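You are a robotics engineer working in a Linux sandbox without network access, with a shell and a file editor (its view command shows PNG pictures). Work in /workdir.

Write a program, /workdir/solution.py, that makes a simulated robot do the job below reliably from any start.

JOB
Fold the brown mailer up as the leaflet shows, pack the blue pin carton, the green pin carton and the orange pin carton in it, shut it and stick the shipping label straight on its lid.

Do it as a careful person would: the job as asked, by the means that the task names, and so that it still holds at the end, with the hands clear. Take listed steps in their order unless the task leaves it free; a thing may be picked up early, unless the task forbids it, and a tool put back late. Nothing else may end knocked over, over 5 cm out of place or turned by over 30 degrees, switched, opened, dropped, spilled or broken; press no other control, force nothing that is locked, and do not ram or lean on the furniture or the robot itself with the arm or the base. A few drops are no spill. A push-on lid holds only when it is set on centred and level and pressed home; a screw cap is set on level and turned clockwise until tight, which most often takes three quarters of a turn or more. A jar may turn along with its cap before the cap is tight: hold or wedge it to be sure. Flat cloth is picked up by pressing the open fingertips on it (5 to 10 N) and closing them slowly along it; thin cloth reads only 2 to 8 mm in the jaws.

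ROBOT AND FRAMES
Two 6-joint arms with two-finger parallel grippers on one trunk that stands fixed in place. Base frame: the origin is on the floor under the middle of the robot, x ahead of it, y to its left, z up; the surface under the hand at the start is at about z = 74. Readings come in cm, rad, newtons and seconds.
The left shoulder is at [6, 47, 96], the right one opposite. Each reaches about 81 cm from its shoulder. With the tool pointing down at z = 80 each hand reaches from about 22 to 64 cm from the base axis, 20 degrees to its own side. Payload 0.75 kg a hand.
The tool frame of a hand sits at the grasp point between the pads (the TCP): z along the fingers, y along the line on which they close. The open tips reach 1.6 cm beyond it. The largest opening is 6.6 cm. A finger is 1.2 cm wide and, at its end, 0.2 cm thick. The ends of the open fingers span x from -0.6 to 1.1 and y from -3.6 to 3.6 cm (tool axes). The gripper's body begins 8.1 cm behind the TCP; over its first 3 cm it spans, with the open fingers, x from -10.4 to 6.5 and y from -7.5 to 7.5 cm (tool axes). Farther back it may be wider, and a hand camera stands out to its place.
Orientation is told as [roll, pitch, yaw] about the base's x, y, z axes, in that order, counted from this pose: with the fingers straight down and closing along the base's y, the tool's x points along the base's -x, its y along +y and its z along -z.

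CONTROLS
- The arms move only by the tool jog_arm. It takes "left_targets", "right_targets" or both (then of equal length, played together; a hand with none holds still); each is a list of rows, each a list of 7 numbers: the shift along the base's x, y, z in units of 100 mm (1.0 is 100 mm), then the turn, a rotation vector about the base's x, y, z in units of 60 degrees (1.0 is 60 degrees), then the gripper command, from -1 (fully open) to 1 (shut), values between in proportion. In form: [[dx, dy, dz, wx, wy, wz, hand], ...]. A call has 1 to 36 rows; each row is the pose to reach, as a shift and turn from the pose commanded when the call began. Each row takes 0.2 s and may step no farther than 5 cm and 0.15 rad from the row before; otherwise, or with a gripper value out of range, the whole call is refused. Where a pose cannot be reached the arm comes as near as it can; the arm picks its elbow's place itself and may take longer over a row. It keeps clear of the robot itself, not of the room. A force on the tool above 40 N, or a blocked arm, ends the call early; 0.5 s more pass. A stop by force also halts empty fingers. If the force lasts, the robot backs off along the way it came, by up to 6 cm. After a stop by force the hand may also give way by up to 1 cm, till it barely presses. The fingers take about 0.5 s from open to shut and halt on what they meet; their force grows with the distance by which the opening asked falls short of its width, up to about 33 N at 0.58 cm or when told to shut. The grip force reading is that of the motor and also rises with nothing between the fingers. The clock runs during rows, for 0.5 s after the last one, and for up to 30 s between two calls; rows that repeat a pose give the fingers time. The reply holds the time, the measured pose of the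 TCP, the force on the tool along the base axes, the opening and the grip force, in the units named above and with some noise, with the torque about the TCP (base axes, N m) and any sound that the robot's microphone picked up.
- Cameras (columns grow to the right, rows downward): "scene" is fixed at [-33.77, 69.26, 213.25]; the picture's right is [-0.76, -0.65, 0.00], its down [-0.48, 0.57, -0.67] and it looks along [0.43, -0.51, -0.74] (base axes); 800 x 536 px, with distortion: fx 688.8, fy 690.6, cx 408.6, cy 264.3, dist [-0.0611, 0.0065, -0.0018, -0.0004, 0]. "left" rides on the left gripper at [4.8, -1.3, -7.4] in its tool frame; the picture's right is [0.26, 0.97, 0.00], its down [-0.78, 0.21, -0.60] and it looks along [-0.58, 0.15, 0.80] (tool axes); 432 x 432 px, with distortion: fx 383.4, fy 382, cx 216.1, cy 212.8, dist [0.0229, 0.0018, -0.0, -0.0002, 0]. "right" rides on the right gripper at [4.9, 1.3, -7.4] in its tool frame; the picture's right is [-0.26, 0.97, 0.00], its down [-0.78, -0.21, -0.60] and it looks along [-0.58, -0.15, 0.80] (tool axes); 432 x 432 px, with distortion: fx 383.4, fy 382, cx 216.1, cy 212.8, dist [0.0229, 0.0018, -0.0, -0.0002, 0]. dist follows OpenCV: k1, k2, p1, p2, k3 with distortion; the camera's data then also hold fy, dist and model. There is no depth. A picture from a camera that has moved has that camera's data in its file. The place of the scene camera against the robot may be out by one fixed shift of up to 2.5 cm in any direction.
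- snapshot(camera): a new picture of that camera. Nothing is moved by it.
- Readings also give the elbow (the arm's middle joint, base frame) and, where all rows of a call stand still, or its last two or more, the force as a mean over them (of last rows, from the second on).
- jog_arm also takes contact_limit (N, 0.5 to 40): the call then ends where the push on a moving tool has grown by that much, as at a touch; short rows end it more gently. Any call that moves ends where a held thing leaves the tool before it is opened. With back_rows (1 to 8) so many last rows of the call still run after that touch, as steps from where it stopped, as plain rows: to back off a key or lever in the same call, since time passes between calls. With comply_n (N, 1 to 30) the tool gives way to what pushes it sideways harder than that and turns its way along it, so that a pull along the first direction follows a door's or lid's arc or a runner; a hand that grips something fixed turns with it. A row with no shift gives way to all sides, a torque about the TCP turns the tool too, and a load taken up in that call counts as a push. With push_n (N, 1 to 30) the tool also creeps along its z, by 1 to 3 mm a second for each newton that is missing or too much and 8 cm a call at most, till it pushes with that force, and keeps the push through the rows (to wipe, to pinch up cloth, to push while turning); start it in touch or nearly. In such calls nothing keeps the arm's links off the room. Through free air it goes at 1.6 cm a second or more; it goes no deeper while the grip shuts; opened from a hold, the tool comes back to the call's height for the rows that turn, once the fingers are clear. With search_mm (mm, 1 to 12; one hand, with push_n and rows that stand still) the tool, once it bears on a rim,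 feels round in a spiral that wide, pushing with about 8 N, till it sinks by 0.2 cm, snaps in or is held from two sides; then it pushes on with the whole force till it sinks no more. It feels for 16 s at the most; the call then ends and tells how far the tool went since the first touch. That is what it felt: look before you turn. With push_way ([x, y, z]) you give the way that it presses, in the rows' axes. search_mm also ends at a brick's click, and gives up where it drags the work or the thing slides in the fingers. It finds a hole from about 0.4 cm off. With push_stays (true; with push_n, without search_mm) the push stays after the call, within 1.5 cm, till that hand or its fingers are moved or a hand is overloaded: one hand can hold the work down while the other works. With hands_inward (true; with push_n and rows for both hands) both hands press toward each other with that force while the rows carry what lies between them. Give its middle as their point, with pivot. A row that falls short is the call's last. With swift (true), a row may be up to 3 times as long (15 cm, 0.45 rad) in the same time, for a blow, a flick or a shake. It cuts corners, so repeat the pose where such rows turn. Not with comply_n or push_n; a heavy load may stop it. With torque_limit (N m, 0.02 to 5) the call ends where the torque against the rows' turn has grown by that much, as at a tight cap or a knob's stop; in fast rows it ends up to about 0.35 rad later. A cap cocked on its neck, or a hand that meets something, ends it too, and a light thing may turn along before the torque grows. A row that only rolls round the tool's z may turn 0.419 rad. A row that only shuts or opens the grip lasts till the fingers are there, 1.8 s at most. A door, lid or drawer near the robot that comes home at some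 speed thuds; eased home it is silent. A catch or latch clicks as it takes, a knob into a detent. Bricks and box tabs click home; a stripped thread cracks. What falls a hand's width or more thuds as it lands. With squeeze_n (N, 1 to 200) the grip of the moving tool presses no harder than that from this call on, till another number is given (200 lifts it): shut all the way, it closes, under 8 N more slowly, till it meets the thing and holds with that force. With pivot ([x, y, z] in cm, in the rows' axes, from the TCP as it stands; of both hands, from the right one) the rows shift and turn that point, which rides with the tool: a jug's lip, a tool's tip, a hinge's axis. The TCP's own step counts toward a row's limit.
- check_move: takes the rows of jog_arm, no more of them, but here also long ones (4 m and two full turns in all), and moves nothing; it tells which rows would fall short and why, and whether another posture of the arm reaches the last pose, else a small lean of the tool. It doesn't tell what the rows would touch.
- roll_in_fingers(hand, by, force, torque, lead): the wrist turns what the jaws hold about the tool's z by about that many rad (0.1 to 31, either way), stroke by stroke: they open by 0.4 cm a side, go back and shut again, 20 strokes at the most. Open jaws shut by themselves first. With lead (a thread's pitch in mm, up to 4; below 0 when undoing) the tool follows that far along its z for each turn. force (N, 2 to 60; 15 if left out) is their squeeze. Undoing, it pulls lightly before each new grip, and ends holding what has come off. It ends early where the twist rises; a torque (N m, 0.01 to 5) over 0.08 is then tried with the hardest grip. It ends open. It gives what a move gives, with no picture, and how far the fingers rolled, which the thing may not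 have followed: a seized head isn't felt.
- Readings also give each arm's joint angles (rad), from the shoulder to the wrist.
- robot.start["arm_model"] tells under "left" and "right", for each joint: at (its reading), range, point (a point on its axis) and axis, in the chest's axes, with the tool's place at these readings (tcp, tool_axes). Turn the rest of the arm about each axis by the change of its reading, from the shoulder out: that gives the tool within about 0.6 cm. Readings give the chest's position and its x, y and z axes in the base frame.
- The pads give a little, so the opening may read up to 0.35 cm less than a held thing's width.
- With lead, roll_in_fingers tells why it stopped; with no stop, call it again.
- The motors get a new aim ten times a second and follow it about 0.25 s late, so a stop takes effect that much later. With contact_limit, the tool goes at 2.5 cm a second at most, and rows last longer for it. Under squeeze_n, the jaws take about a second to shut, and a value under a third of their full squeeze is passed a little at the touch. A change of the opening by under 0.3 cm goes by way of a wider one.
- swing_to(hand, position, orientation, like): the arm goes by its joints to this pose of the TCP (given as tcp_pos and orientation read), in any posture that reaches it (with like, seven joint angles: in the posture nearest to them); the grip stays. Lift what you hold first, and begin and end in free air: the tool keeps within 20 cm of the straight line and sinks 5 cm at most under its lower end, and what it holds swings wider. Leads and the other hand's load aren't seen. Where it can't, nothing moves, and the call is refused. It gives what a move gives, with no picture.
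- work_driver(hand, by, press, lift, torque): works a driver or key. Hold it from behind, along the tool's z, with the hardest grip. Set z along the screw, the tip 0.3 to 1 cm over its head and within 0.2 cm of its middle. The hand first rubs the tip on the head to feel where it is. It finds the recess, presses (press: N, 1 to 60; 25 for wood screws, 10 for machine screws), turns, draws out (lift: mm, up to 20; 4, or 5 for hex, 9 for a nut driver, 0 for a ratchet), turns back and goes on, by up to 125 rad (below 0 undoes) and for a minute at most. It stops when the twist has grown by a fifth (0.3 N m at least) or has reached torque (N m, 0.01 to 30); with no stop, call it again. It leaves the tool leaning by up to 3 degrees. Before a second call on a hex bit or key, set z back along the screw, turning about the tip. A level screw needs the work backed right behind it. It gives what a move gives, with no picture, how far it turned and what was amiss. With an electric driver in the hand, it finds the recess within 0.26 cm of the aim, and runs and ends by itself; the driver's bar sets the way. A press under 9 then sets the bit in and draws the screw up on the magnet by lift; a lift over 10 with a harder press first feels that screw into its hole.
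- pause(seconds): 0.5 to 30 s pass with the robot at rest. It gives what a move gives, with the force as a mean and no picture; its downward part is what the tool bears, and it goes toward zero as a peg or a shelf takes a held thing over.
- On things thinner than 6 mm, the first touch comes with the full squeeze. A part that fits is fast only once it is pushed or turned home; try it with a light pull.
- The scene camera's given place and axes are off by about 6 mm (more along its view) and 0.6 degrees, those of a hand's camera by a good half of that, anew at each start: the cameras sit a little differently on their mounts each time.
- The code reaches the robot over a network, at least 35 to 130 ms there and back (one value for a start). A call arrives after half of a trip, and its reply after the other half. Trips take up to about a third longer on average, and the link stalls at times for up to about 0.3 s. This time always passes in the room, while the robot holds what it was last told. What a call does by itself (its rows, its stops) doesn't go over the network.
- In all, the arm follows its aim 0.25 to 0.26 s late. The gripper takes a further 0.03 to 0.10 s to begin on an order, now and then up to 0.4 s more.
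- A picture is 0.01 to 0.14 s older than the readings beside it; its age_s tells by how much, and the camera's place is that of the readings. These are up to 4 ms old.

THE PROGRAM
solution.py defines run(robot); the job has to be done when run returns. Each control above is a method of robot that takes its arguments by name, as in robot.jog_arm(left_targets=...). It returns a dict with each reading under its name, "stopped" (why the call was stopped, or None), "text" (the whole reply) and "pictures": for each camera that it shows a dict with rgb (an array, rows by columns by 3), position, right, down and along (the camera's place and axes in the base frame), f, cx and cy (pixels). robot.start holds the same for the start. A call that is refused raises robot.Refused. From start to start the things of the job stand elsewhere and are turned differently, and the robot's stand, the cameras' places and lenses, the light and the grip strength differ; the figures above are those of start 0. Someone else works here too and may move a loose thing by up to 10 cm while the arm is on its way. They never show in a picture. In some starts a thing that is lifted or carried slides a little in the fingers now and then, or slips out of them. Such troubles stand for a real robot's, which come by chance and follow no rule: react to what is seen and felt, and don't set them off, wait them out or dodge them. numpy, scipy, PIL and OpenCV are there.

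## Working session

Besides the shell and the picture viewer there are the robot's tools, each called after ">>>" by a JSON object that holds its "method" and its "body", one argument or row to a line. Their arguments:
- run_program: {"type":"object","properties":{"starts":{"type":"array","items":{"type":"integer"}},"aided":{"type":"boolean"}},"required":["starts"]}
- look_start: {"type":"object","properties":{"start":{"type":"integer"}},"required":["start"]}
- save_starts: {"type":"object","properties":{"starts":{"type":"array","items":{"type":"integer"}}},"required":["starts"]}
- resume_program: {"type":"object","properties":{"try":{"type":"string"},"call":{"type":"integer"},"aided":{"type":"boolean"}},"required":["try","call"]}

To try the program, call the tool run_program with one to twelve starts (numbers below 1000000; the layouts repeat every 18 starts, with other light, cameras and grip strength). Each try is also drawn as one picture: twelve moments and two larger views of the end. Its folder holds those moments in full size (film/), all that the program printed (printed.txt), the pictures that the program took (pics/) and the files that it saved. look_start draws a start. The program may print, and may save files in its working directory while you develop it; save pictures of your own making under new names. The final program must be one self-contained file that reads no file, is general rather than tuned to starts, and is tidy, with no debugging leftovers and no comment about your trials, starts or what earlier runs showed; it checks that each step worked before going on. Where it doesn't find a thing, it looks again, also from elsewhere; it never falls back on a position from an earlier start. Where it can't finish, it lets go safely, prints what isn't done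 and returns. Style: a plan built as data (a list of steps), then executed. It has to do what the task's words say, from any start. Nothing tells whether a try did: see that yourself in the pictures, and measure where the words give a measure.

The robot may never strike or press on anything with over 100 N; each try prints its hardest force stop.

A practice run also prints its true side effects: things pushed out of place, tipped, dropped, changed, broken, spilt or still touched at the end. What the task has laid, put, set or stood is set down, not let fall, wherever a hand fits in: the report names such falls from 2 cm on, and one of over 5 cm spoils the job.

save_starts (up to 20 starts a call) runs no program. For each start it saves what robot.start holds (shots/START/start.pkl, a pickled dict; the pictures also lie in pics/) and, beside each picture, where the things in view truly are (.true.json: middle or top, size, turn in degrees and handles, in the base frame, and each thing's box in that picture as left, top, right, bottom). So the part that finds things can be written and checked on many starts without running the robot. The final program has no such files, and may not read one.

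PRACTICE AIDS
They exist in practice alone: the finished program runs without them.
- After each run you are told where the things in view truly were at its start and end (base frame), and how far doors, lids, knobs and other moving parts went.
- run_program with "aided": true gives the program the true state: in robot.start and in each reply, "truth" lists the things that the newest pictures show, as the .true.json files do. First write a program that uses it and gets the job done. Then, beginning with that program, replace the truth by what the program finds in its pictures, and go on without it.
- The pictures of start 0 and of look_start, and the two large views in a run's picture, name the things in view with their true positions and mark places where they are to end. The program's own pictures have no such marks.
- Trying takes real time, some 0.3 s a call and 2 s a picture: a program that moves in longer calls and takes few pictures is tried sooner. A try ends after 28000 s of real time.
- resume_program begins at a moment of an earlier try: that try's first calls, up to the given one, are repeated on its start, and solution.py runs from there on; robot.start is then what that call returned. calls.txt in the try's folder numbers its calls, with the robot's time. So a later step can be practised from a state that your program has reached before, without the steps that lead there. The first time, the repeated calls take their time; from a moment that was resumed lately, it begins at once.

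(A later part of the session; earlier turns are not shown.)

```bash
cd /workdir/dev; cat job.py | sed -n 1,420p
```

```text
CARTON, LABEL, FEEDER_TOP = (15.6, 3.0, 1.6), (11.4, 7.6, 0.0), 81.5
COLOURS = ('blue', 'green', 'orange')
FLAP = 64

# Camera places, laid out for the left hand: eye, point looked at, and the azimuth of the picture's downward direction.
SURVEY = (((25, 56, 112), (36, 53, 74), 0), ((27, 44, 114), (41, 42, 74), 10), ((26, 26, 114), (42, 27, 74), 10), ((18, 15, 99), (42, 6, 74), -13),
          ((32, 15, 101), (42, 6, 74), -150), ((48, 14, 106), (33, 5, 74), -152), ((38, 20, 99), (33, 1, 74), -25),
          ((38, 35, 103), (37, 2, 74), 132), ((49, 9, 98), (32, 4, 74), 114))
SIGHTS = {'blank': (((-4, 19, 30), (7, 8, 0), -35), ((-7, 24, 26), (5, 4, 0), -55)),
          'flaps': (((-9, 29, 26), (4, 10, 0), -55), ((-7, 24, 26), (5, 4, 0), -55)),
          'tray': (((-9, 24, 24), (0, 6, 4), -65), ((-14, 18, 27), (0, 6, 4), -40)),
          'walls': (((0, 26, 26), (-3, 6, 4), -85), ((-9, 24, 24), (0, 6, 4), -65)),
          'lid': (((-13, 26, 24), (3, 4, 8), -55), ((-6, 30, 26), (2, 4, 8), -75)),
          'box': (((-5, 17, 28), (0, 1, 6), -70), ((-10, 14, 28), (0, 1, 6), -50))}


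class Job:
    """The robot and what is known of the things: the mailer's pose and creases, the cartons' poses and the label's."""

    def __init__(self, robot):
        self.robot, self.arms = robot, Arms(robot)
        self.cameras = {h: Camera(h, robot.start) for h in HANDS}
        self.tray, self.folds, self.lane, self.holder, self.attempt = None, {}, 0.0, None, 0
        self.cartons, self.packed, self.label, self.table = {}, [], None, None
        self.stage, self.flaw = None, 0.0

    def aimed(self, point, R, spot=TIP):
        return self.tray @ tip(point, R, spot)

    def toward(self, vector):
        return self.tray[:3, :3] @ vector

    def on_panel(self, name, folds):
        return self.tray @ panel_frames({**self.folds, **folds})[name]

    def view(self, hand, eye, target, down):
        z = unit(np.subtract(target, eye))
        x = unit(np.cross([cos(down), sin(down), 0], z))
        return mirror(hand, pose(eye, np.c_[x, np.cross(z, x), z]) @ inv(self.cameras['left'].mount))

    def snapshot(self, hand):
        reply = self.robot.snapshot(camera=hand)
        self.arms.listen(reply)
        return Picture(self.cameras[hand], reply['pictures'][hand])

    def photograph(self, **views):
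        self.arms.go(free=True, hold=1, **{h: way(T, ZERO, 6.6) for h, T in views.items()})
        return [self.snapshot(h) for h in views]

    def sight(self, hand, eye, target, down):
        """A view of the mailer, moved toward the hand's shoulder as far as the arm needs it."""
        for back in range(0, 21, 4):
            T = self.tray @ self.view(hand, np.add(eye, back * rz(-np.radians(SIDE[hand] * heading(self.tray))) @ [-0.6, 0.8, 0]), target, down)
            if roomy(hand, T):
                break
        return T

    def look(self, hands, sight='tray', expected=None):
        """Finds the mailer anew with these hands' cameras; expected gives the creases that have just been worked."""
        self.stage, expected, pictures = sight, expected or {}, []
        for view, tolerance in zip(SIGHTS[sight], (0.06, 0.085)):
            pictures += self.photograph(**{h: self.sight(h, *view) for h in hands})
            if self.locate(pictures, expected, tolerance):
                return
        found = search_mailer(pictures, {**self.folds, **expected}, self.tray[:3, 3], 13, heading(self.tray) + np.arange(-36, 37, 4))
        if not self.locate(pictures, expected, 0.14, found):
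            raise Trouble('the mailer does not look as it should')

    def locate(self, pictures, expected, tolerance, *elsewhere):
        hoped, fits = {**self.folds, **expected}, []
        loose = {name: 10 if name in expected else 5 if abs(hoped.get(name, 0)) > 5 else 1.5 for name in NAMES}
        for tray in (self.tray, *elsewhere):
            fits += [fit_mailer(pictures, tray, hoped, loose)]
            if fits[-1].flaw > 0.02:
                fits += [fit_mailer(pictures, tray, hoped, {name: 2 * doubt for name, doubt in loose.items()}, (56, 44, 32, 24, 16, 10, 6, 4, 3))]
                fits += [fit_mailer(pictures, tray, {**hoped, name: self.folds.get(name, 0)}, loose) for name in expected]
                fits += [fit_mailer(pictures, tray, self.folds, loose)] if len(expected) > 1 else []
        fit = min(fits, key=lambda f: f.flaw)
        if fit.flaw > tolerance or fit.matched < 30:
            return False
        self.tray, self.folds, self.flaw = level(*fit.tray[:2, 3], TABLE, heading(fit.tray)), fit.folds, fit.flaw
        return True

    def require(self, crease, low, high=180):
        if not low <= self.folds[crease] <= high:
            raise Trouble(f'the {crease} crease stands at {self.folds[crease]:.0f} degrees')

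    def has_card(self, hand):
        return 0.1 < self.arms.opening(hand) < 0.7

    def require_card(self, *hands):
        for hand in hands:
            if not self.has_card(hand):
                raise Trouble(f'the {hand} hand has missed the card')


def blend(x, table):
    return [np.interp(x, list(table), column) for column in zip(*table.values())]


def aside(hand):
    return pose([30, SIDE[hand] * 25, 95], slant(110, 10, 0, SIDE[hand]))


def touch_down(job, width, **poses):
    """Lowers the hands onto what lies at about these poses; gives by how much higher each has felt it."""
    arms, heights = job.arms, {}
    arms.go(free=True, **{h: way(shifted(T, 5 * UP), ZERO, width) for h, T in poses.items()})
    arms.go(step=2, **{h: shifted(T, 0.8 * UP) for h, T in poses.items()})
    arms.settle(*poses, within=0.2)
    for _ in range(8):
        arms.go(**{h: shifted(arms.aim[h], -0.25 * UP) for h in poses if h not in heights})
        heights.update({h: (arms.at(h) - T)[2, 3] + (arms.force(h)[2] - 5) / 100 for h, T in poses.items() if h not in heights and arms.force(h)[2] > 5.5})
        if len(heights) == len(poses):
            return heights
    raise Trouble('nothing was felt under the hand')


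def press(job, force, width, **poses):
    heights = touch_down(job, width, **poses)
    job.arms.go(**{h: way(shifted(T, heights[h] * UP), -force * UP) for h, T in poses.items()})


def lift_off(job, *hands, rise=8.0):
    job.arms.go(**{h: [way(None, ZERO), shifted(job.arms.aim[h], rise * UP)] for h in hands})


def bear_down(job, hand, force):
    arms = job.arms
    arms.go(step=0.4, **{hand: way(shifted(arms.aim[hand], -0.5 * UP), -8 * UP)})
    arms.go(**{hand: way(arms.at(hand), -force * UP)})
    if abs(force - arms.force(hand)[2]) > 4:
        arms.go(**{hand: way(None, -np.clip(2 * force - arms.force(hand)[2], 5, 33) * UP)})


# ---- Finding things and making room ----

def survey(job):
    """Looks the table over from many postures: finds the things, and the errors of the arms and cameras with them."""
    pictures = [p for view in SURVEY for p in job.photograph(**{h: job.view(h, *view) for h in HANDS})]
    own = {h: [p for p in pictures if p.camera.hand == h] for h in HANDS}
    for hand, camera in job.cameras.items():
        camera.balance(own[hand])
    guess = search_mailer(pictures, {}, (31, -2), 24, range(-46, 47, 4))
    fit = fit_mailer(pictures, guess, {}, dict.fromkeys(NAMES, 0.1), (48, 40, 32, 24, 16, 10, 6, 4, 3, 3), leeway=4, calibrate=True)
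    if fit.share < 0.6 or fit.matched < 400:
        raise Trouble('the flat mailer was not found')
    job.tray, job.folds = level(*fit.tray[:2, 3], TABLE, heading(fit.tray)), fit.folds
    job.arms.offset = {h: camera.error[:6] for h, camera in job.cameras.items()}
    job.arms.aim = {h: job.arms.at(h) for h in HANDS}
    job.table = np.max(mosaic(own['left'], (0, 0), (75, 80), 1.0, TABLE, lambda p: p.kinds['table']), 0) > 0.5
    job.cartons = {c: find_block(own['left'][:3], c, CARTON, (42, 35, TABLE + 0.8), 32) for c in COLOURS}
    job.label = find_block(own['right'][:3], 'label', LABEL, (44, -44, FEEDER_TOP), 24)
    for colour in COLOURS:
        if job.cartons[colour] is None:
            find_carton(job, colour)
    if job.label is None:
        find_label(job)
    feeder = apply(job.label, [[u, v, 0] for u in (-3.4, 8.6) for v in (-5.9, 5.9)])
    job.lane = float(np.clip(feeder[:, 1].max() + 36.3, 1.5, 12))


def seek(job, hand, name, size, known, height):
    """Looks for a carton or the label where it was, and then all over the hand's side of the table."""
    s = SIDE[hand]
    spots = [] if known is None else [(known[0, 3], s * known[1, 3])] * 2
    for i, (x, y) in enumerate(spots + [(x, y) for y in (48, 32, 16, 0) for x in (30, 48)]):
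        views = [job.view(hand, (x - back * cos(down), y - back * sin(down), height + 29), (x, y, height), down)
                 for back in (9, 15, 3, 21) for down in np.array([0, -30, 30, -60, -90]) - 45 * (i == 1)]
        picture = job.photograph(**{hand: next((T for T in views if roomy(hand, T)), aside(hand))})
        T = find_block(picture, name, size, (x, s * y, height), 16)
        if T is not None:
            return T
    raise Trouble(f'the {name}{" carton" * (name != "label")} was not found')


def find_carton(job, colour):
    job.cartons[colour] = seek(job, 'left', colour, CARTON, job.cartons[colour], TABLE + 0.8)


def find_label(job):
    job.label = seek(job, 'right', 'label', LABEL, job.label, FEEDER_TOP)


def carton_holds(leans):
    """The ways to hold a carton by its middle, as tool poses in its own frame, the most upright first."""
    return [level(0, 0, 0, flip) @ tip([0, 0, -0.3], slant(180, lean, 0), np.array([0.3, 0, 1.6])) for lean in leans for flip in (0, 180)]


def handy(T):
    return roomy('left', T) and reachable('left', shifted(T, 9.5 * UP)) and abs(inverse('left', T)[5]) < 2.3


def carton_carry(now, spot):
    """A hold by which the hand can move a carton to the spot, and the tool's pose there."""
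    for hold in carton_holds((0, 14, -10, 25, -25, 35, -35)):
        goal = min((spot @ level(0, 0, 0.1, flip) @ hold for flip in (0, 180)), key=lambda T: gap(T, now @ hold)[1])
        if handy(now @ hold) and handy(goal):
            return hold, goal
    return None


def carton_line(T):
    return apply(T, np.linspace(-6.5, 6.5, 8)[:, None] * U)[:, :2]


def plan_parking(job):
    """Places for the cartons on bare table, clear of each other and of the room that the folding takes."""
    swept = np.zeros(job.table.shape, np.uint8)
    blank = np.array([[u, v, 0] for u, v in ((-13, 16), (-6, 28), (6, 28), (21, 17), (31, 9), (0, 0))])
    for t in np.linspace(0, 1, 5):
        cv2.fillConvexPoly(swept, np.round(apply(between(job.tray, level(32, job.lane, TABLE), t), blank)[:, 1::-1]).astype(np.int32), 1)
    cv2.fillConvexPoly(swept, np.array([[0, 18], [job.lane + 29, 18], [job.lane + 29, 57], [job.lane + 23, 66], [0, 66]], np.int32), 1)
    room, edge = (cv2.distanceTransform(m.astype(np.uint8), cv2.DIST_L2, 5) for m in (1 - swept, job.table))

    def margin(distances, T):
        return distances[tuple(np.clip(np.round(carton_line(T)).astype(int), 0, np.subtract(room.shape, 1)).T)].min()

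    def good(T):
        return margin(room, T) > 2.5 and any(handy(T @ hold) for hold in carton_holds((0, 14, -10)))

    def apart(A, B):
        return np.linalg.norm(carton_line(A)[:, None] - carton_line(B), axis=2).min() > 6.3
    spots = [level(x, y, TABLE + 0.8, yaw) for x in range(24, 58, 2) for y in range(30, 68, 2) for yaw in (0, 30, -30, 90)]
    spots = [T for T in spots if margin(edge, T) > 3 and good(T)]

    def place(colours, taken):
        if not colours:
            return []
        now = job.cartons[colours[0]]
        nearest = sorted(spots, key=lambda T: gap(T, now)[0] + 5 * abs(sin(heading(T) - heading(now))))
        free = [T for T in nearest if all(apart(T, other) for other in taken + [job.cartons[c] for c in colours[1:]])]
        for T in ([now] if good(now) else []) + free[:6] + free[6::12]:
            rest = place(colours[1:], taken + [T]) if T is now or carton_carry(now, T) else None
            if rest is not None:
                return [(colours[0], T)] * (T is not now) + rest
        return None
    moves = place(sorted(COLOURS, key=lambda c: -job.cartons[c][1, 3]), [])
    if moves is None:
        raise Trouble('there is no room for the cartons')
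    return moves


def grasp_carton(job, colour, hold):
    """Makes sure from close above that the carton still lies where it was seen, and grips it."""
    arms, seen = job.arms, job.cartons[colour]
    arms.go(free=True, hold=1, left=way(shifted(seen @ hold, 7 * UP), ZERO, 6.6))
    now, found, share = fit_block([job.snapshot('left')], colour, CARTON, seen, (20, 14, 10, 6, 4))
    if found < 0.12 or share < 0.55 or gap(now, seen)[0] > 1.5:
        raise Trouble(f'the {colour} carton has moved')
    arms.go(left=way(shifted(now @ hold, 3 * UP), None, 5.5))
    arms.settle('left')
    arms.go(step=1.5, hold=3, left=[now @ hold, way(None, None, 0.0)])
    require_carton(job)
    return arms.aim['left']


def require_carton(job):
    if not 1.3 < job.arms.opening('left') < 3.4:
        raise Trouble('the carton is not in the hand')


def make_room(job):
    """Moves the cartons that lie where the mailer is to be folded."""
    arms = job.arms
    for _ in range(7):
        moves = plan_parking(job)
        if not moves:
            return
        colour, spot = moves[0]
        was = job.cartons[colour]
        find_carton(job, colour)
        now = job.cartons[colour]
        if gap(was, now)[0] > 2:
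            continue
        carry = carton_carry(now, spot)
        if carry is None:
            continue
        grip, goal = grasp_carton(job, colour, carry[0]), carry[1]
        arms.go(hold=1, left=[way(shifted(grip, 2.6 * UP), 3 * UP), shifted(goal, 2.6 * UP), shifted(goal, UP), way(goal, -2 * UP)])
        require_carton(job)
        job.cartons[colour] = spot
        arms.go(left=[way(None, ZERO, 5.0), way(), shifted(goal, 6 * UP)])
    raise Trouble('the cartons are still in the way')


# ---- Folding the tray ----

def blank_hold(job, hand, goal):
    """A place to press on the flat blank, in its frame, that the hand can follow to the goal."""
    s = SIDE[hand]
    for lean, (u, v), azimuth in itertools.product((20, 32, 42), ((0, 13.5), (9, 13), (-3, 16), (3, 22)), (90, 115, 65, 140)):
        hold = tip([u, s * v, CARD], slant(azimuth, lean, azimuth - 180, s), np.array([1.0, 0, 1.6]))
        if all(roomy(hand, shifted(T @ hold, rise * UP)) for T in (job.tray, goal) for rise in (0, 8)):
            return hold
    raise Trouble('the mailer is out of reach')


def place_blank(job):
    """Slides the flat blank to where both hands can work on it."""
    goal = level(32, job.lane, TABLE)
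    job.look(HANDS, 'blank')
    for k in range(4):
        if gap(job.tray, goal)[0] < 1.3 + 0.3 * k and abs(heading(job.tray)) < 4 + k:
            return
        holds = {h: blank_hold(job, h, goal) for h in HANDS}
        press(job, 9, 4.0, **{h: job.tray @ hold for h, hold in holds.items()})
        paths = {h: [between(job.tray, goal, t) @ inv(job.tray) @ job.arms.aim[h] for t in np.linspace(0, 1, 5)] for h in HANDS}
        job.arms.go(step=1.5, angle=0.06, **{h: [way(B, 4 * unit(B[:3, 3] - A[:3, 3]) - 9 * UP) for A, B in zip(p, p[1:])] + [way(None, -9 * UP)]
                                             for h, p in paths.items()})
        job.tray = goal
        lift_off(job, *HANDS)
        job.look(HANDS, 'blank')
    raise Trouble('the mailer has not slid into place')


def flap_angle(job, hand):
    return job.folds[hand + ' top'] + job.folds[hand + ' inner']


def squeeze_flaps(job):
    """Presses on the edges of both side flaps at once, so that they buckle up at their inner creases."""
    arms, floor = job.arms, dict.fromkeys(HANDS, 0.0)
    flat = [h for h in HANDS if flap_angle(job, h) < 9]

    def finger(hand, a, out=0.0, up=0.0, thrust=0.0, down=0.0):
        s, outer, lean = SIDE[hand], 0, np.interp(a, (40, 75), (20, 8))
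        if hand not in flat:
            a, outer, lean, down = max(a, flap_angle(job, hand)), job.folds[hand + ' outer'], 3, 0
            up -= min(1.2, 7.27 * sin(a) - 0.3)
        point = [0.5, s * (10.82 + 7.9 * cos(outer) + 7.27 * cos(a + outer) + out), 7.9 * sin(outer) + 7.27 * sin(a + outer) + up + floor[hand]]
        return way(job.aimed(point, slant(90, lean, 0, s), TIP + [0, s * 3.3, 0]), job.toward([0, -s * thrust * cos(a), -thrust * sin(a) - down]), 6.6)

    def firm():
        return (arms.force('left') - arms.force('right')) @ job.toward(V) > 12
    if flat:
        arms.go(free=True, **{h: finger(h, 0, 1.3, 5) for h in HANDS})
        floor.update(touch_down(job, 6.6, **{h: finger(h, 0, 1.3)[0] for h in flat}))
    graze, reached = (1.5, 3.0)[job.attempt % 2], 0
    arms.go(step=0.35, hold=1, **{h: [finger(h, 0, 1.3, down=graze), finger(h, 0, -0.2, thrust=3, down=graze), finger(h, 0, thrust=10, down=graze + 1)]
                                  for h in HANDS})
    if firm() or len(flat) < 2:
        job.tray = job.tray @ pose(V * np.mean([(arms.at(h) - arms.aim[h])[:3, 3] @ job.toward(V) for h in HANDS]))
        arms.go(hold=2, **{h: way(arms.at(h), finger(h, 0, thrust=10, down=12)[1]) for h in HANDS})
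        arms.go(step=0.4, **{h: [finger(h, 0, thrust=15, down=2), finger(h, 0, up=0.1, thrust=16), finger(h, 12, thrust=19, down=-1)] for h in HANDS})
        arms.pause(2)
        reached = 12
    for stage in (((25, 22), (36, 22), (47, 21)), ((57, 18), (67, 15), (77, 12))):
        if firm():
            arms.go(step=0.9, **{h: [finger(h, a, thrust=force) for a, force in stage] for h in HANDS})
            reached = stage[-1][0] - 5
    away = 9.5 - 7.27 * cos(reached)
    arms.go(step=2, **{h: [finger(h, reached, 0.5, 0.4), finger(h, reached, away, 0.6), finger(h, reached, away, 4)] for h in HANDS})
    job.look(HANDS, 'flaps', {h + ' inner': max(0.64 * reached - 14, flap_angle(job, h)) for h in HANDS})
    for hand in HANDS:
        if flap_angle(job, hand) < 17:
            raise Trouble(f'the {hand} flap has not come up')


def pinch_flaps(job, hands, u, lean):
    """Scoops each raised side flap up with the outer finger and pinches it."""
    def path(hand):
        s = SIDE[hand]
        along, normal = -np.array([0, s * cos(FLAP), sin(FLAP)]), np.array([0, sin(FLAP), -s * cos(FLAP)])
        R = turn(normal * np.radians(lean)) @ tool(along, normal)
        outside = [job.aimed([u, s * v, z], R, TIP + [0, s * 3.3, 0]) for v, z in ((27.2, 6), (27.0, 1.2))]
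        near, grip = (job.tray @ pose([u, s * 18.7, 0.15] - r * along + s * out * normal, R) for r, out in ((5.1, 1.0), (4.8, 0)))
        return [way(outside[0], ZERO, 6.6), outside[1], near, way(grip, None, 2.0), way(None, None, 0.0)]
    job.arms.go(free=True, **{h: path(h)[0] for h in hands})
    job.arms.go(step=2, angle=0.14, hold=2, **{h: path(h)[1:] for h in hands})
    job.require_card(*hands)
    job.folds.update({h + ' inner': FLAP for h in hands})


def drop_flap(job, hand):
    job.arms.go(**{hand: [way(None, ZERO, 3.0), way(None, None, 6.0), job.arms.aim[hand] @ pose([0, 0, -7])]})
    job.folds[hand + ' inner'] = 32
    job.holder = None if job.holder == hand else job.holder


def tilted(tray, angle):
    """The mailer tipped up about the crease of its back wall."""
    R = ry(np.radians(angle))
    return tray @ pose(5.65 * U - R @ (5.65 * U), R)


def start_back(job, angle=60):
    """Rocks the blank over the back wall's crease, so that the table bends it; the right hand keeps hold."""
    arms = job.arms
    if job.holder:
        drop_flap(job, job.holder)
        job.look(HANDS, 'flaps')
    pinch_flaps(job, HANDS, 3.7, -3)
    grips = {h: inv(job.tray) @ arms.aim[h] for h in HANDS}

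    def at(hand, a):
        return way(tilted(job.tray, a) @ grips[hand], job.toward([2, 0, -7] if a > 0 else [0, 0, -2]))
    arms.go(step=2, angle=0.1, hold=6, **{h: [at(h, a) for a in np.linspace(0, angle, 6)] for h in HANDS})
    arms.go(step=2, angle=0.13, **{h: [at(h, a) for a in np.linspace(angle, 0, 5)[1:]] for h in HANDS})
    drop_flap(job, 'left')
    job.holder = 'right'
    bear_down(job, 'right', 22)
    job.look(['left'], 'flaps', {'back': 21, 'left inner': 32})
    job.require('back', 16 - 2 * job.attempt)


def behind_back(job, hand, a, r=20.0, v=7.0, off=0.7):
    """The shut fingertips behind the back wall or the lid, r from the wall's crease, when that is bent so far."""
    s = SIDE[hand]
    high = blend(a, {30: (95, 63, -90), 60: (100, 75, -90), 90: (88, 73, -90), 120: (70, 68, -80)})
    R = slant(*blend(r, {5.8: (60, 30, -30), 13: (52, 42, -45), 20: high}), s)
    return job.aimed([5.65 + r * cos(a) + off * sin(a), s * v, 0.15 + r * sin(a) - off * cos(a)], R)


def crease_back(job):
    """Lifts the back wall by the lid and presses it far over, so that it springs back to upright."""
    arms = job.arms
    start = min(job.folds['back'] - 2, 70)
```

```bash
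cd /workdir/dev; cat job.py | sed -n 420,965p
```

```text
    start = min(job.folds['back'] - 2, 70)
    under = min(5.5, (22.6 * sin(start) - 2.0) / cos(start))
    arms.go(free=True, left=way(shifted(behind_back(job, 'left', start, 22.6, 15.5, under), 6 * UP), ZERO, 0.0))
    arms.go(left=[behind_back(job, 'left', start, 22.6, v, under) for v in (12, 7.3)])
    arms.go(step=3, left=[behind_back(job, 'left', a, 22.6, 7.3) for a in np.linspace(start, 118, 9)])
    arms.go(step=2.5, left=[behind_back(job, 'left', 120, 13, 5), behind_back(job, 'left', 125, 5.8, 2, 0.5)])
    arms.go(step=1, hold=1, left=[way(behind_back(job, 'left', a, 5.8, 2, 0.4), job.toward(push)) for a, push in ((140, [-5, 0, -8]), (150, [-4, 0, -16]))])
    for _ in range(3):
        lack = 30 - np.linalg.norm(arms.force('left'))
        if lack > 3:
            arms.go(left=way(None, arms.push['left'] + 0.7 * min(lack, 14) * job.toward([-0.2, 0, -1])))
    arms.pause(4)
    arms.go(step=2.5, left=[way(behind_back(job, 'left', 125, 5.8, 2), ZERO), behind_back(job, 'left', 112, 13, 5), behind_back(job, 'left', 100),
                            behind_back(job, 'left', 75), behind_back(job, 'left', 75, v=22)])
    job.look(['left'], 'tray', {'back': 85, **{h + ' back ear': -5 for h in HANDS}})
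    job.require('back', 81 - 3 * job.attempt)


def wall_grip(tray, hand, a, r=5.0, lean=10.0, v=8.0):
    """The jaws round the front wall, which is bent up so far."""
    s = SIDE[hand]
    normal = np.array([sin(a), 0, cos(a)])
    R = turn(normal * np.radians(-s * lean)) @ tool([cos(a), 0, -sin(a)], s * normal)
    return tray @ pose([-5.65 - r * cos(a), s * v, 0.15 + r * sin(a)], R)


def catch_front(job, tilt=47):
    """The right hand tips the mailer up, the left one takes the front wall and lets the mailer down by it."""
    arms = job.arms
    if job.holder is None:
        job.look(HANDS)
        pinch_flaps(job, ['right'], 3.7, -3)
    flat, goal = job.tray, level(43.5, job.lane, TABLE)
    grip, raised = inv(flat) @ arms.aim['right'], tilted(flat, tilt)
    rocking = [shifted(tilted(flat, a) @ grip, 0.4 * UP) for a in np.linspace(0, tilt, 5)]
    arms.go(free=True, left=way(wall_grip(tilted(flat, tilt + 12), 'left', 0, 13), None, 6.6), right=way(None, ZERO))
    arms.go(step=2, angle=0.1, right=rocking)
    arms.go(step=2, hold=2, left=[wall_grip(raised, 'left', 0, 10), wall_grip(raised, 'left', 0), way(None, None, 2.0), way(None, None, 0.0)])
    if not job.has_card('left'):
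        arms.go(left=[way(None, None, 4.0), wall_grip(tilted(flat, tilt + 12), 'left', 0, 13)])
        arms.go(right=rocking[::-1])
        drop_flap(job, 'right')
        raise Trouble('the left hand has missed the front wall')
    drop_flap(job, 'right')
    job.holder = 'left'
    path = [wall_grip(tilted(between(flat, goal, t), tilt * k), 'left', a) for t, k, a in ((0.4, 0.75, 20), (0.8, 0.4, 45), (1, 0.1, 75))]
    arms.go(step=2, left=path, right=[way(), way(), shifted(arms.aim['right'], [0, -3, 6])])
    job.tray = goal


def take_front(job):
    """Bends the front wall up against the table; the left hand keeps hold of it."""
    arms = job.arms
    if job.holder != 'left':
        catch_front(job)
    arms.go(step=1, hold=8, left=[way(wall_grip(job.tray, 'left', 90), -5 * UP), wall_grip(job.tray, 'left', 104)])
    arms.go(step=1, left=wall_grip(job.tray, 'left', 90))
    bear_down(job, 'left', 14)
    job.look(['right'], 'tray', {'front': 87, 'back': job.folds['back'] - 12, 'right inner': 32})
    job.require('front', 70)


def upright(job, gain, limit):
    """The turn about its foot, in the mailer's frame, that sets the front wall upright."""
    foot, R = np.array([-5.65, 0, 0.15]), ry(np.radians(np.clip(gain * (86 - job.folds['front']), -limit, limit)))
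    return pose(foot - R @ foot, R)


def shift_tray(job, x, y, force):
    """The hand that holds the front wall slides the mailer there, and bears down on it with this force."""
    arms, hand = job.arms, job.holder
    if not job.has_card(hand):
        release_wall(job)
        take_wall(job, hand)
    goal = level(x, job.lane if y is None else y, TABLE)
    arms.go(step=1.5, **{hand: [way(arms.at(hand), -3 * UP), goal @ upright(job, 1, 6) @ inv(job.tray) @ arms.at(hand)]})
    job.require_card(hand)
    job.tray = goal
    if force:
        bear_down(job, hand, force)
        job.look([OTHER[hand]])


def release_wall(job):
    arms, hand = job.arms, job.holder
    arms.go(**{hand: [way(None, ZERO), way(None, None, 3.0), way(), arms.aim[hand] @ pose([0, 0, -7])]})
    arms.go(free=True, **{hand: aside(hand)})
    job.holder = None


def take_wall(job, hand):
    arms = job.arms
    job.look([hand])
    grip = wall_grip(job.tray, hand, job.folds['front'] + 2, 5.0, 14, 6.0)
    arms.go(free=True, **{hand: [way(shifted(grip, job.toward([-2, SIDE[hand] * 4, 7])), ZERO, 3.5), shifted(grip, 5.5 * UP)]})
    arms.go(step=2, hold=2, **{hand: [grip, way(None, None, 0.0)]})
    job.require_card(hand)
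    job.holder = hand
    job.look([OTHER[hand]])


# For each bend of an ear: the tool's azimuth, lean and roll, and the fingertip's height and distance from the crease.
EAR_WAYS = {
    'back': {-30: (77, 52, 104, 2.8, 4.4), 10: (86, 50, 106, 3.0, 4.4), 35: (94, 47, 109, 3.1, 4.4), 55: (101, 44, 112, 3.1, 4.3), 75: (103, 38, 123, 3.3, 4.3),
             95: (107, 41, 138, 3.3, 4.3), 115: (107, 51, 198, 3.4, 4.3), 135: (110, 53, 208, 3.2, 4.3), 155: (111, 55, 215, 2.9, 4.2)},
    'front': {-28: (105, 50, 135, 3.6, 4.3), 90: (96, 48, 135, 3.6, 4.3), 155: (80, 54, 135, 3.6, 4.3)}}


def fold_ear(job, hand, wall):
    """Sweeps the ear far in with the shut fingers, so that it springs back to a right angle."""
    arms, s, name = job.arms, SIDE[hand], f'{hand} {wall} ear'

    def finger(a, up=0.0):
        *lean, h, r = blend(a, EAR_WAYS[wall])
        point = [(5.65 + h) * (1 if wall == 'back' else -1), s * (10.49 + r * cos(a) + 0.6 * sin(a)), 0.15 + r * sin(a) - 0.6 * cos(a)]
        return job.aimed(apply(panel_frames(job.folds)[wall], point) + [0, s * 0.015 * max(-a, 0), up], slant(*lean, s))
    start = finger(-50 if wall == 'back' else -28)
    outside = shifted(start, job.toward([0, s * 2, 4]))
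    arms.go(free=True, **{hand: [way(shifted(outside, job.toward([0, s * 2, 6])), ZERO, 0.0), outside]})
    arms.go(step=2, **{hand: start})
    arms.go(step=1.3, hold=6, **{hand: [finger(a) for a in (-25, -5, 15, 35, 55, 75, 95, 115, 135, 155, 168)]})
    arms.go(step=1.5, **{hand: [finger(135), finger(115), finger(95), finger(72, 0.5)]})
    arms.go(**{hand: shifted(arms.aim[hand], job.toward([-1, s * 6, 7]))})
    job.look([hand], 'tray', {name: 86})
    job.require(name, 65)


def raise_side(job, hand):
    """Lifts the side wall to upright by its flap, which starts its crease, and lets it sink back half way."""
    arms, s = job.arms, SIDE[hand]

    def grip(outer, flap, r, lean=12, width=0.0):
        along, normal = -np.array([0, s * cos(flap), sin(flap)]), np.array([0, sin(flap), -s * cos(flap)])
        hinge = np.array([-3.5, s * (10.82 + 7.31 * cos(outer)), 0.15 + 7.31 * sin(outer)])
        R = turn(normal * np.radians(-lean)) @ tool(along, normal)
        return way(job.aimed(hinge - r * along, R, TIP + [0, s * max(width - 0.3, 0) / 2, 0]), None, width)
    arms.clicks = 0
    pinch_flaps(job, [hand], -3.0, 0)
    arms.go(step=1.5, hold=2, **{hand: [grip(25, 64, 3.8, 3), grip(55, 70, 3.9, 5), grip(88, 82, 3.9)]})
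    arms.go(step=2, **{hand: [grip(56, 76, 3.9), grip(50, 74, 3.9, 12, 3.0), grip(48, 72, 9.5, 12, 4.0)]})
    job.folds.update({hand + ' outer': 39, hand + ' inner': 24})


def square_walls(job, hand):
    """Nudges the back wall and turns the front wall upright, so that the side wall can close over their ears."""
    arms, holder, reach = job.arms, job.holder, 92
    arms.go(free=True, **{hand: shifted(arms.aim[hand], job.toward([-2, SIDE[hand] * 5, 5]))})
    job.look([hand], 'walls', {hand + part: job.folds[hand + part] for part in (' outer', ' top', ' inner')})
    job.require(hand + ' outer', 25)
    for _ in range(3):
        if job.folds['back'] > 82.5:
            break
        arms.go(free=True, **{hand: way(behind_back(job, hand, 58, v=24), ZERO, 0.0)})
        arms.go(**{hand: [behind_back(job, hand, a) for a in (58, 80, reach, reach, reach, 70)] + [behind_back(job, hand, 70, v=24)]})
        job.look([hand], 'walls', {'back': 85})
        reach += min(86 - job.folds['back'], 5)
    if abs(job.folds['front'] - 85.5) > 2:
        arms.go(hold=1, **{holder: job.tray @ upright(job, 0.75, 7) @ inv(job.tray) @ arms.aim[holder]})
        job.look([hand], 'walls')


# For each bend of the side flap: the tool's lean outward and backward, and the outer fingertip's depth and place along the wall.
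CALIPER = {65: (50, 10, 2.3, -2.0), 80: (40, 11, 2.3, -2.0), 95: (26, 15, 2.3, -1.8), 110: (20, 17, 2.5, -1.5),
           130: (15, 22, 3.1, -1.0), 160: (8, 26, 3.1, -0.4), 180: (0, 28, 3.1, 0)}


def caliper(job, hand, bend, width=None, out=0.0, up=0.0, steeper=0.0):
    """The jaws astride the side wall's top, one tip on the outer wall and one on the flap, which is bent in so far."""
    s = SIDE[hand]
    lean, back, depth, u = blend(bend, CALIPER)
    R = rx(-s * np.radians(lean - steeper)) @ ry(-np.radians(back)) @ DOWN
    if width is None:
        width = min((depth * sin(bend) + 0.33 + np.interp(bend, (65, 180), (0, 0.6))) / -cos(bend + lean), 6.6)
    return way(job.aimed([u, s * (11.0 + out), 7.5 - depth + up], R, TIP + [0, s * width / 2, 0]), None, width)


def astride(job, hand, lean, slack=0.0, down=0.0, reach=1.3, up=0.0):
    """The inner pad across the side wall's top edge and the outer fingertip against the wall."""
    s = SIDE[hand]
    R = rx(-s * np.radians(lean)) @ ry(-np.radians(np.interp(lean, (0, 55), (26, 8)))) @ DOWN
    apart = (0.95 + reach * sin(abs(lean))) / cos(lean)
    T = job.aimed([-0.5, s * 10.0, 7.7 + up], R, TIP - [0, s * (apart + max(slack, 0)) / 2, reach])
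    return way(T, job.toward([0, -s * down * lean / 160, -down]), max(apart + slack, 0.0))


def roll_side(job, hand):
    """Rolls the side wall over the ears and squeezes its flap down inside."""
    arms = job.arms
    approach = ((1, 12.5, 6.5, 10), (1, 11, 1, 10), (1, 8, -2.0, 4), (3, 5.5, -1.6), (6.6, 3.5, -1.0))
    if flap_angle(job, hand) > 60:
        approach = ((6.6, 10, 6.5, 10), (6.6, 8, 0, 4), (6.6, 4, -0.7))
    arms.go(free=True, **{hand: caliper(job, hand, 65, *approach[0])})
    arms.go(step=2, **{hand: [caliper(job, hand, 65, *k) for k in approach[1:]]})
    for stage in ((65,), (80, 95), (110, 130), (145, 160)):
        arms.go(step=1.2, **{hand: [caliper(job, hand, bend) for bend in stage]})
    arms.options = {'squeeze_n': 24}
    arms.go(step=1, hold=3, **{hand: [astride(job, hand, 10, 0.6, reach=2.6), astride(job, hand, 10, -2, 4, 2.6)]})
    arms.go(step=0.3, angle=0.05, hold=2, **{hand: [astride(job, hand, 8, -2, 26, 2.8), astride(job, hand, 0, -2, 30, 3.6)]})
    thickness = arms.opening(hand)
    arms.options = {'squeeze_n': 200}
    arms.go(**{hand: [astride(job, hand, 0, -2, 0, 3.6), astride(job, hand, 0, 1.5, 0, 3.6)]})
    job.folds.update({hand + ' outer': 51, hand + ' top': 32, hand + ' inner': 75})
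    if not 0.6 < thickness < 1.6:
        raise Trouble(f'the {hand} wall has not closed')


def bear_on(job, hand, stages):
    """Presses stage by stage, each from where the hand has got to, till both tabs have been heard to click."""
    arms, slip = job.arms, np.zeros(3)
    for lean, down in stages:
        if arms.clicks < 2:
            T, push, width = astride(job, hand, lean, -2, down, 3.2)
            arms.go(step=0.5, angle=0.09, hold=1, **{hand: way(shifted(T, slip), push, width)})
            slip += arms.at(hand)[:3, 3] - arms.aim[hand][:3, 3]


def flatten_top(job, hand):
    """With one finger backing the outer wall, the other one's flat end presses the narrow top strip down."""
    arms, s = job.arms, SIDE[hand]

    def backing(swing, up, down=0.0, thrust=4.0):
        R = rz(s * np.radians(swing)) @ rx(-s * np.radians(32)) @ ry(np.radians(np.interp(swing, (0, 72), (-18, 6)))) @ DOWN
        spot = np.array([np.interp(swing, (0, 30), (0.5, 1.1)), s * 2.4, 1.6])
        return way(job.aimed([-2.4, s * 10.97, 5.7 + up], R, spot), job.toward([0, -s * thrust, -down]), 4.8)

    def pressing(swing, tilt, down, thrust):
        T, spot = arms.at(hand), TIP - [0, s * 2.5, 0]
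        return way(tip(apply(T, spot), turn(job.toward(np.radians([s * tilt, 0, s * swing]))) @ T[:3, :3], spot), job.toward([0, -s * thrust, -down]))
    arms.go(step=1.2, **{hand: [astride(job, hand, 15, 1.5, reach=2.2, up=0.3), backing(0, 0.8), backing(40, 0.9), backing(72, 0.9)]})
    arms.go(step=0.5, hold=1, **{hand: backing(72, 0, 14, 5)})
    for stage in ((-15, 0, 16, 6), (0, 0, 26, 9), (0, 5, 31, 7), (0, 4, 32, 4), (10, -6, 12, 5)):
        arms.go(angle=0.08, **{hand: pressing(*stage)})
    arms.go(step=0.5, **{hand: backing(72, 0.9)})
    arms.go(step=1.2, **{hand: [backing(40, 0.9), backing(0, 0.8)]})


def lock_side(job, hand):
    """Squeezes the side wall shut and presses it down till its tabs click into the base."""
    arms = job.arms
    arms.go(step=1.2, **{hand: [caliper(job, hand, bend) for bend in (110, 130, 145, 160)]})
    for _ in range(3):
        arms.go(step=1.2, **{hand: astride(job, hand, 3, 1.0, 0, 3.2)})
        arms.options = {'squeeze_n': 24}
        arms.go(hold=4, **{hand: astride(job, hand, 3, -2, 0, 3.2)})
        bear_on(job, hand, ((6, 24), (2, 29), (6, 31), (0, 33), (5, 33), (-2, 33)))
        arms.options = {'squeeze_n': 200}
        arms.go(hold=1, **{hand: [way(None, ZERO), way(None, None, 1.9)]})
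        if arms.clicks >= 2:
            break
    arms.go(**{hand: [way(None, None, 3.0), astride(job, hand, 0, 2, up=5)]})
    if arms.clicks < (2 if job.attempt < 2 else 1):
        raise Trouble(f'the {hand} wall has not clicked home')
    job.folds.update({hand + ' outer': 90, hand + ' top': 82, hand + ' inner': 98})
    job.look([hand])


# ---- Packing ----

def pack_carton(job):
    """Sets the next carton down in the tray, on those that are in it already."""
    arms = job.arms
    colour = min((c for c in COLOURS if c not in job.packed), key=lambda c: job.cartons[c][1, 3])
    job.look(['left'])
    find_carton(job, colour)
    now, rest = job.cartons[colour], CARD + 0.85 + CARTON[2] * len(job.packed)
    holds = [hold for hold in carton_holds((14, 0, -10)) if handy(now @ hold) and gap(now @ hold, level(0, 0, 0, -90) @ carton_holds([0])[0])[1] < 2.4]
    if not holds:
        raise Trouble(f'the {colour} carton is out of reach')

    def spot(u, v, z):
        return job.tray @ pose([u, v, z], ry(-np.radians(3))) @ level(0, 0, 0, -90 if holds[0][0, 0] < 0 else 90) @ holds[0]
    grip = grasp_carton(job, colour, holds[0])
    arms.go(left=[way(shifted(grip, 2.6 * UP), 3 * UP), spot(-4, 26, 3.5), spot(-4, 22, 10.3), spot(-3, 0, 10.3), spot(-0.9, 0, 9.8)])
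    require_carton(job)
    arms.settle('left')
    arms.go(step=1.5, left=[spot(-0.7, 0, rest + 0.5), way(spot(-0.7, 0, rest), -2 * UP)])
    arms.go(step=2, left=[way(None, ZERO, 3.6), way(), spot(-0.9, 0, 9), spot(-4, 6, 11)])
    job.packed.append(colour)


# ---- Shutting ----

def fold_tuck(job):
    """Takes the tuck flap, starts the lid's crease with it and then folds it over."""
    arms = job.arms

    def grip(lid, a, back=0.0):
        R = tool([-cos(65), -sin(65), 0], UP)
        return job.on_panel('tuck', {'lid': lid, 'tuck': a}) @ pose(np.array([28.2, 8.0, 0.15]) - back * R[:, 2], R)
    job.look(['left'], 'lid')
    lid, tuck = job.folds['lid'], job.folds['tuck']
    arms.go(free=True, left=[way(shifted(grip(lid, tuck, 7), [-4, 4, 0]), ZERO, 5.0), grip(lid, tuck, 7)])
    arms.go(step=2, hold=2, left=[grip(lid, tuck), way(None, None, 1.5), way(None, None, 0.0)])
    job.require_card('left')
    arms.go(step=1.5, hold=2, left=[way(grip(b, 0), -5 * UP) for b in (15, 30, 45)])
    arms.go(step=2, left=[grip(b, 0) for b in (25, 5, -8)])
    arms.go(step=1.5, left=[way(grip(-3, a), ZERO) for a in range(20, 121, 20)])
    arms.go(step=2, left=[grip(-3, 95), grip(-3, 72), way(None, None, 4.0), way(), grip(0, 68, 7)])
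    job.look(HANDS, 'lid', {'tuck': 54, 'lid': 5})
    job.require('tuck', 35)


def start_wings(job):
    """Pinches both wings of the lid and starts their creases."""
    arms = job.arms

    def grip(hand, a, back=0.0, by=ZERO):
        R = tool([-sin(68), -cos(68), 0], -UP)
        T = job.on_panel(hand + ' wing', {hand + ' wing': a}) @ mirror(hand, pose(np.array([18.8, 14.5, 0.15]) - back * R[:, 2], R))
        return shifted(T, job.toward(np.multiply(by, [1, SIDE[hand], 1])))
    now = {h: job.folds[h + ' wing'] for h in HANDS}
    arms.go(free=True, **{h: [way(grip(h, now[h], 6, [0, 8, 2]), ZERO, 5.0), grip(h, now[h], 1, [0, 5, 1])] for h in HANDS})
    arms.go(step=2, hold=2, **{h: [grip(h, now[h]), way(None, None, 1.5), way(None, None, 0.0)] for h in HANDS})
    job.require_card(*HANDS)
    arms.go(step=1.5, **{h: [grip(h, a) for a in (20, 40, 60, 70)] for h in HANDS})
    arms.go(step=2, **{h: [grip(h, 40), way(None, None, 4.5), way(), grip(h, 35, 1, [-2, 5, 1])] for h in HANDS})
    job.look(HANDS, 'lid', {h + ' wing': 33 for h in HANDS})
    for hand in HANDS:
        job.require(hand + ' wing', 12)


def fold_wings(job):
    """Squeezes the wings flat on the lid, so that they spring back to a right angle, and tips the lid forward with them."""
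    arms = job.arms
    now, sweep = job.folds['lid'], ((30, 2, 5.2), (55, 1.5, 5.2), (75, 1.3, 4.5), (92, 1, 3.8), (110, 0.3, 3.3), (140, 0.2, 3.3))

    def vee(hand, a, lid, clear=0.0, off=0.15, r=3.3):
        steep, askew = blend(a + lid, {30: (33, 14), 110: (21, 13), 160: (19, 22)})
        steep, askew = blend(a, {110: (steep, askew), 165: (25, 3)})
        R = tool([-sin(steep), -cos(askew) * cos(steep), sin(askew) * cos(steep)], [0, sin(askew), cos(askew)])
        point = np.array([20, 9.7 + r * cos(a) + off * sin(a), 0.15 + r * sin(a) - off * cos(a)])
        width = np.clip((point[2] + clear) / R[2, 1], 0, 6.6)
        return way(job.on_panel('lid', {'lid': lid}) @ mirror(hand, tip(point, R, TIP + [0, width / 2, 0])), None, width)
    arms.go(free=True, **{h: vee(h, -15, now, 3, 0.5, 9) for h in HANDS})
    arms.go(step=1.5, **{h: [vee(h, -5, now, 3, 0.8, 5.2)] + [vee(h, a, now, clear, r=r) for a, clear, r in sweep] for h in HANDS})
    arms.go(step=1.2, hold=5, **{h: [vee(h, 165, now), way(None, None, 0.2)] for h in HANDS})
    caught = all(arms.opening(h) > 0.42 for h in HANDS)
    arms.go(step=1.5, **{h: [vee(h, 140, now, 0.2), vee(h, 112, now, 0.2)] for h in HANDS})
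    if not caught:
        arms.go(step=1.5, **{h: [vee(h, 80, now, 2.0, 3), vee(h, 60, now, 2.0, 7)] for h in HANDS})
        raise Trouble('the wings have not folded over')
    arms.go(step=1.2, hold=2, **{h: [vee(h, 112, lid) for lid in (12, 25, 38, 56)] for h in HANDS})
    arms.go(step=1.5, **{h: [vee(h, 95, 40, 1.0), vee(h, 80, 30, 2.0, 3), vee(h, 60, 24, 2.0, 7)] for h in HANDS})
    job.look(HANDS, 'lid', {'lid': 22, **{h + ' wing': 94 for h in HANDS}})
    for hand in HANDS:
        job.require(hand + ' wing', 85)


def shut_lid(job):
    """With one fingertip on the lid and one on the tuck flap, steers the flap in behind the front wall and presses the lid home."""
    arms = job.arms
    now = job.folds['lid']

    def spot(name, lid, tuck, u, off):
        return apply(panel_frames({**job.folds, 'lid': lid, 'tuck': tuck})[name], [u, 3.0, -off])

    def vee(lid, tuck, off=0.0, r=3.8):
        A, B = spot('lid', lid, tuck, 20.4, off), spot('tuck', lid, tuck, 23.88 + r, off)
        y = unit(A - B)
        z = turn(-y * np.radians(np.interp(lid + tuck, (100, 180), (38, 0)))) @ np.cross(-y, V)
        return way(job.aimed((A + B) / 2, tool(z * -np.sign(z[2]), y)), None, min(np.linalg.norm(B - A), 6.6))

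    def on_lid(lid, off=0.0, force=0.0):
        return way(job.aimed(spot('lid', lid, 0, 22.3, off), ry(-np.radians(12)) @ rz(np.pi / 2) @ DOWN, TIP + [0, 0.5, 0]), -force * UP, 1.0)
    arms.go(free=True, left=way(shifted(vee(now, 64, 0.8)[0], [0, 4, 6]), ZERO, 6.6), right=aside('right'))
    if now < 72:
        arms.go(step=1.5, left=[vee(now, 64, 0.8), vee(38, 70), vee(42, 90), vee(46, 122)])
        arms.go(step=1, left=[vee(55, 122), vee(63, 120)])
        arms.go(step=1, left=[vee(68, 105, r=2.0), vee(73, 98, 0.2, 0.2)])
    else:
        arms.go(left=on_lid(78, 1))
    arms.go(step=0.6, hold=2, left=[on_lid(78), on_lid(90, force=5), on_lid(92, force=16)])
    arms.go(step=1, left=[on_lid(90), on_lid(90, 7)])
    job.look(HANDS, 'box', {'lid': 90, 'tuck': 90})
    job.require('lid', 85)
    if job.flaw > 0.008 and job.attempt < 2:
        raise Trouble('the mailer does not look shut')


# ---- Labelling ----

def label_grip(label, azimuth=75, elevation=25, back=0.0):
    """The jaws on the label's near right corner."""
    R = tool([cos(azimuth) * cos(elevation), sin(azimuth) * cos(elevation), -sin(elevation)], UP)
    return label @ tip(np.array([-4.5, -2.2, 0]) - back * R[:, 2] * [1, 1, 0], R)


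def take_label(job):
    """Pinches the corner of the label that stands out from the feeder and peels it off."""
    arms = job.arms
    find_label(job)
    label = job.label
    slants = [(75, 25), (80, 25), (80, 32), (80, 40), (85, 45), (70, 45)]
    lean = next((k for k in slants if all(roomy('right', label_grip(label, *k, back)) for back in (0, 4))), slants[-1])
    arms.go(free=True, right=[way(shifted(label_grip(label, *lean, 4), 8 * UP), ZERO, 3.0), label_grip(label, *lean, 4)])
    arms.settle('right')
    arms.go(step=1.5, hold=2, right=[label_grip(label, *lean), way(None, None, 1.2), way(None, None, 0.0)])
    arms.go(step=0.7, right=[label_grip(label @ pose(by), *lean) for by in ([-1, 0, 3], [-2, 0, 9])])


def lid_middle(job):
    return job.tray @ pose([0.1, 0, 7.5])


def label_on_lid(job):
    """The label's pose against the middle of the lid, as the left camera sees both."""
    pictures = []
    for view in SIGHTS['box']:
        pictures += job.photograph(left=job.sight('left', *view))
        job.locate(pictures, {}, 0.06)
        found = find_block(pictures, 'label', LABEL, lid_middle(job)[:3, 3] + 0.15 * UP, 6)
        if found is not None:
            return inv(lid_middle(job)) @ found
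    raise Trouble('the label is not on the lid')


def lay_label(job):
    """Lays the label on the lid, shifts it till it lies straight and in the middle, pins it there and lets go."""
    arms, aim = job.arms, lid_middle(job)
    arms.go(right=[label_grip(level(40, -28, 92)), label_grip(aim @ pose([2.0, 2.2, 8]))])
    arms.settle('right')
    arms.go(step=0.7, right=[label_grip(aim @ pose(by)) for by in ([2.0, 2.2, 6], [1.1, 1.3, 4.5], [0.45, 0.6, 3], [0, 0, 1])])
    for _ in range(4):
        off = label_on_lid(job)
        if np.linalg.norm(off[:2, 3]) < 0.4 and abs(heading(off)) < 1.5:
            break
        aim = lid_middle(job) @ inv(level(*off[:2, 3], 0, heading(off))) @ inv(lid_middle(job)) @ aim
        arms.go(step=0.5, angle=0.05, right=label_grip(aim @ pose(UP)))
    press(job, 10, 4.0, left=lid_middle(job) @ tip([2.0, 2.0, 0], slant(100, 25, 90)))
    arms.go(step=0.5, right=[way(label_grip(aim @ pose(1.4 * UP)), None, 1.2), way(), label_grip(aim @ pose(1.2 * UP), back=4)])
    arms.go(right=label_grip(aim @ pose(5 * UP), back=10))
    arms.go(free=True, right=aside('right'))
    lift_off(job, 'left', rise=2)


def stick_label(job):
    """Presses the label down all over, from its middle outward."""
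    arms = job.arms

    def dab(u, width, up, force=0.0):
        return way(lid_middle(job) @ tip([u, 0, up], slant(180, 8, 0)), -force * UP, width)
    arms.go(free=True, left=dab(0, 2.2, 2))
    for width in (2.2, 6.0):
        arms.go(step=1.2, left=[w for u in (0, -1.6, -3.2, -4.8, 1.6, 3.2, 4.8) for w in (dab(u, width, 1.0), dab(u, width, 0, 9), way(), dab(u, width, 1.0))])
    lift_off(job, 'left')
    off = label_on_lid(job)
    if abs(heading(off)) > 8:
        raise Trouble('the label is askew')


# ---- The plan ----

# A step's aim in words, its action with the arguments, how many steps earlier to take it up again when it fails, and how often to try.
Step = namedtuple('Step', 'aim action args back tries', defaults=((), 0, 4))


def side_steps(hand):
    return [Step(f'fold the {hand} back ear', fold_ear, (hand, 'back')),
            Step(f'fold the {hand} front ear', fold_ear, (hand, 'front')),
            Step(f'raise the {hand} wall', raise_side, (hand,)),
            Step('square the front and back walls', square_walls, (hand,)),
            Step(f'roll the {hand} wall over the ears', roll_side, (hand,), 1),
            Step(f'flatten the {hand} wall\'s top', flatten_top, (hand,), 2),
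            Step(f'lock the {hand} wall', lock_side, (hand,), 3)]


PLAN = [Step('find the things', survey),
        Step('make room for folding', make_room),
        Step('slide the blank into place', place_blank),
        Step('start the side flaps', squeeze_flaps, back=1, tries=8),
        Step('start the back wall', start_back),
        Step('fold the back wall up', crease_back),
        Step('fold the front wall up', take_front),
        Step('place the mailer for the right wall', shift_tray, (42, None, 25)),
        *side_steps('right'),
        Step('place the mailer for a change of hands', shift_tray, (38, 0, 0)),
        Step('let go of the front wall', release_wall),
        Step('take the front wall', take_wall, ('right',)),
        Step('place the mailer for the left wall', shift_tray, (42, -2, 25)),
        *side_steps('left'),
        Step('place the mailer for packing', shift_tray, (37.5, 2.5, 0)),
        Step('let go of the front wall', release_wall),
        Step('pack the first carton', pack_carton),
        Step('pack the second carton', pack_carton),
        Step('pack the third carton', pack_carton),
        Step('fold the tuck flap', fold_tuck),
        Step('start the wings', start_wings),
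        Step('fold the wings in', fold_wings),
        Step('shut the lid', shut_lid),
        Step('take the label', take_label),
        Step('lay the label on the lid', lay_label, back=1),
        Step('stick the label down', stick_label, tries=2)]


def recover(job):
    """Backs the hands off from what they were doing; one that holds the mailer stays."""
    arms = job.arms
    free = [h for h in HANDS if h != job.holder]
    arms.options = {'squeeze_n': 200}
    arms.go(hold=1, **{h: way(arms.at(h), ZERO, min(arms.opening(h) + 2.5, 6.6)) for h in free})
    arms.go(**{h: shifted(arms.aim[h], 6 * UP - 5 * arms.aim[h][:3, 2]) for h in free})


def look_again(job):
    if job.stage:
        job.look([h for h in HANDS if h != job.holder], job.stage)


def stand_clear(job):
    job.arms.go(free=True, **{h: way(aside(h), ZERO, 6.6) for h in HANDS})


def attempt(job, action, *args):
    try:
        action(job, *args)
        return True
    except (Trouble, job.robot.Refused) as trouble:
        print(f'{action.__name__.replace("_", " ")}: {trouble}')
        return False


def carry_out(job, plan):
    """Runs the steps in their order and tries again those that fail; gives those that are not done."""
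    index, failures = 0, Counter()
    while index < len(plan):
        step, job.attempt = plan[index], failures[index]
        if attempt(job, step.action, *step.args):
            index += 1
            continue
        failures[index] += 1
        if failures[index] == step.tries:
            break
        attempt(job, recover)
        attempt(job, look_again)
        index -= step.back
    return plan[index:]


def run(robot):
    job = Job(robot)
    undone = carry_out(job, PLAN)
    if undone:
        job.holder = None
        attempt(job, recover)
    attempt(job, stand_clear)
    print('Not done: ' + '; '.join(step.aim for step in undone) if undone else 'The mailer is folded, packed, shut and labelled.')
```

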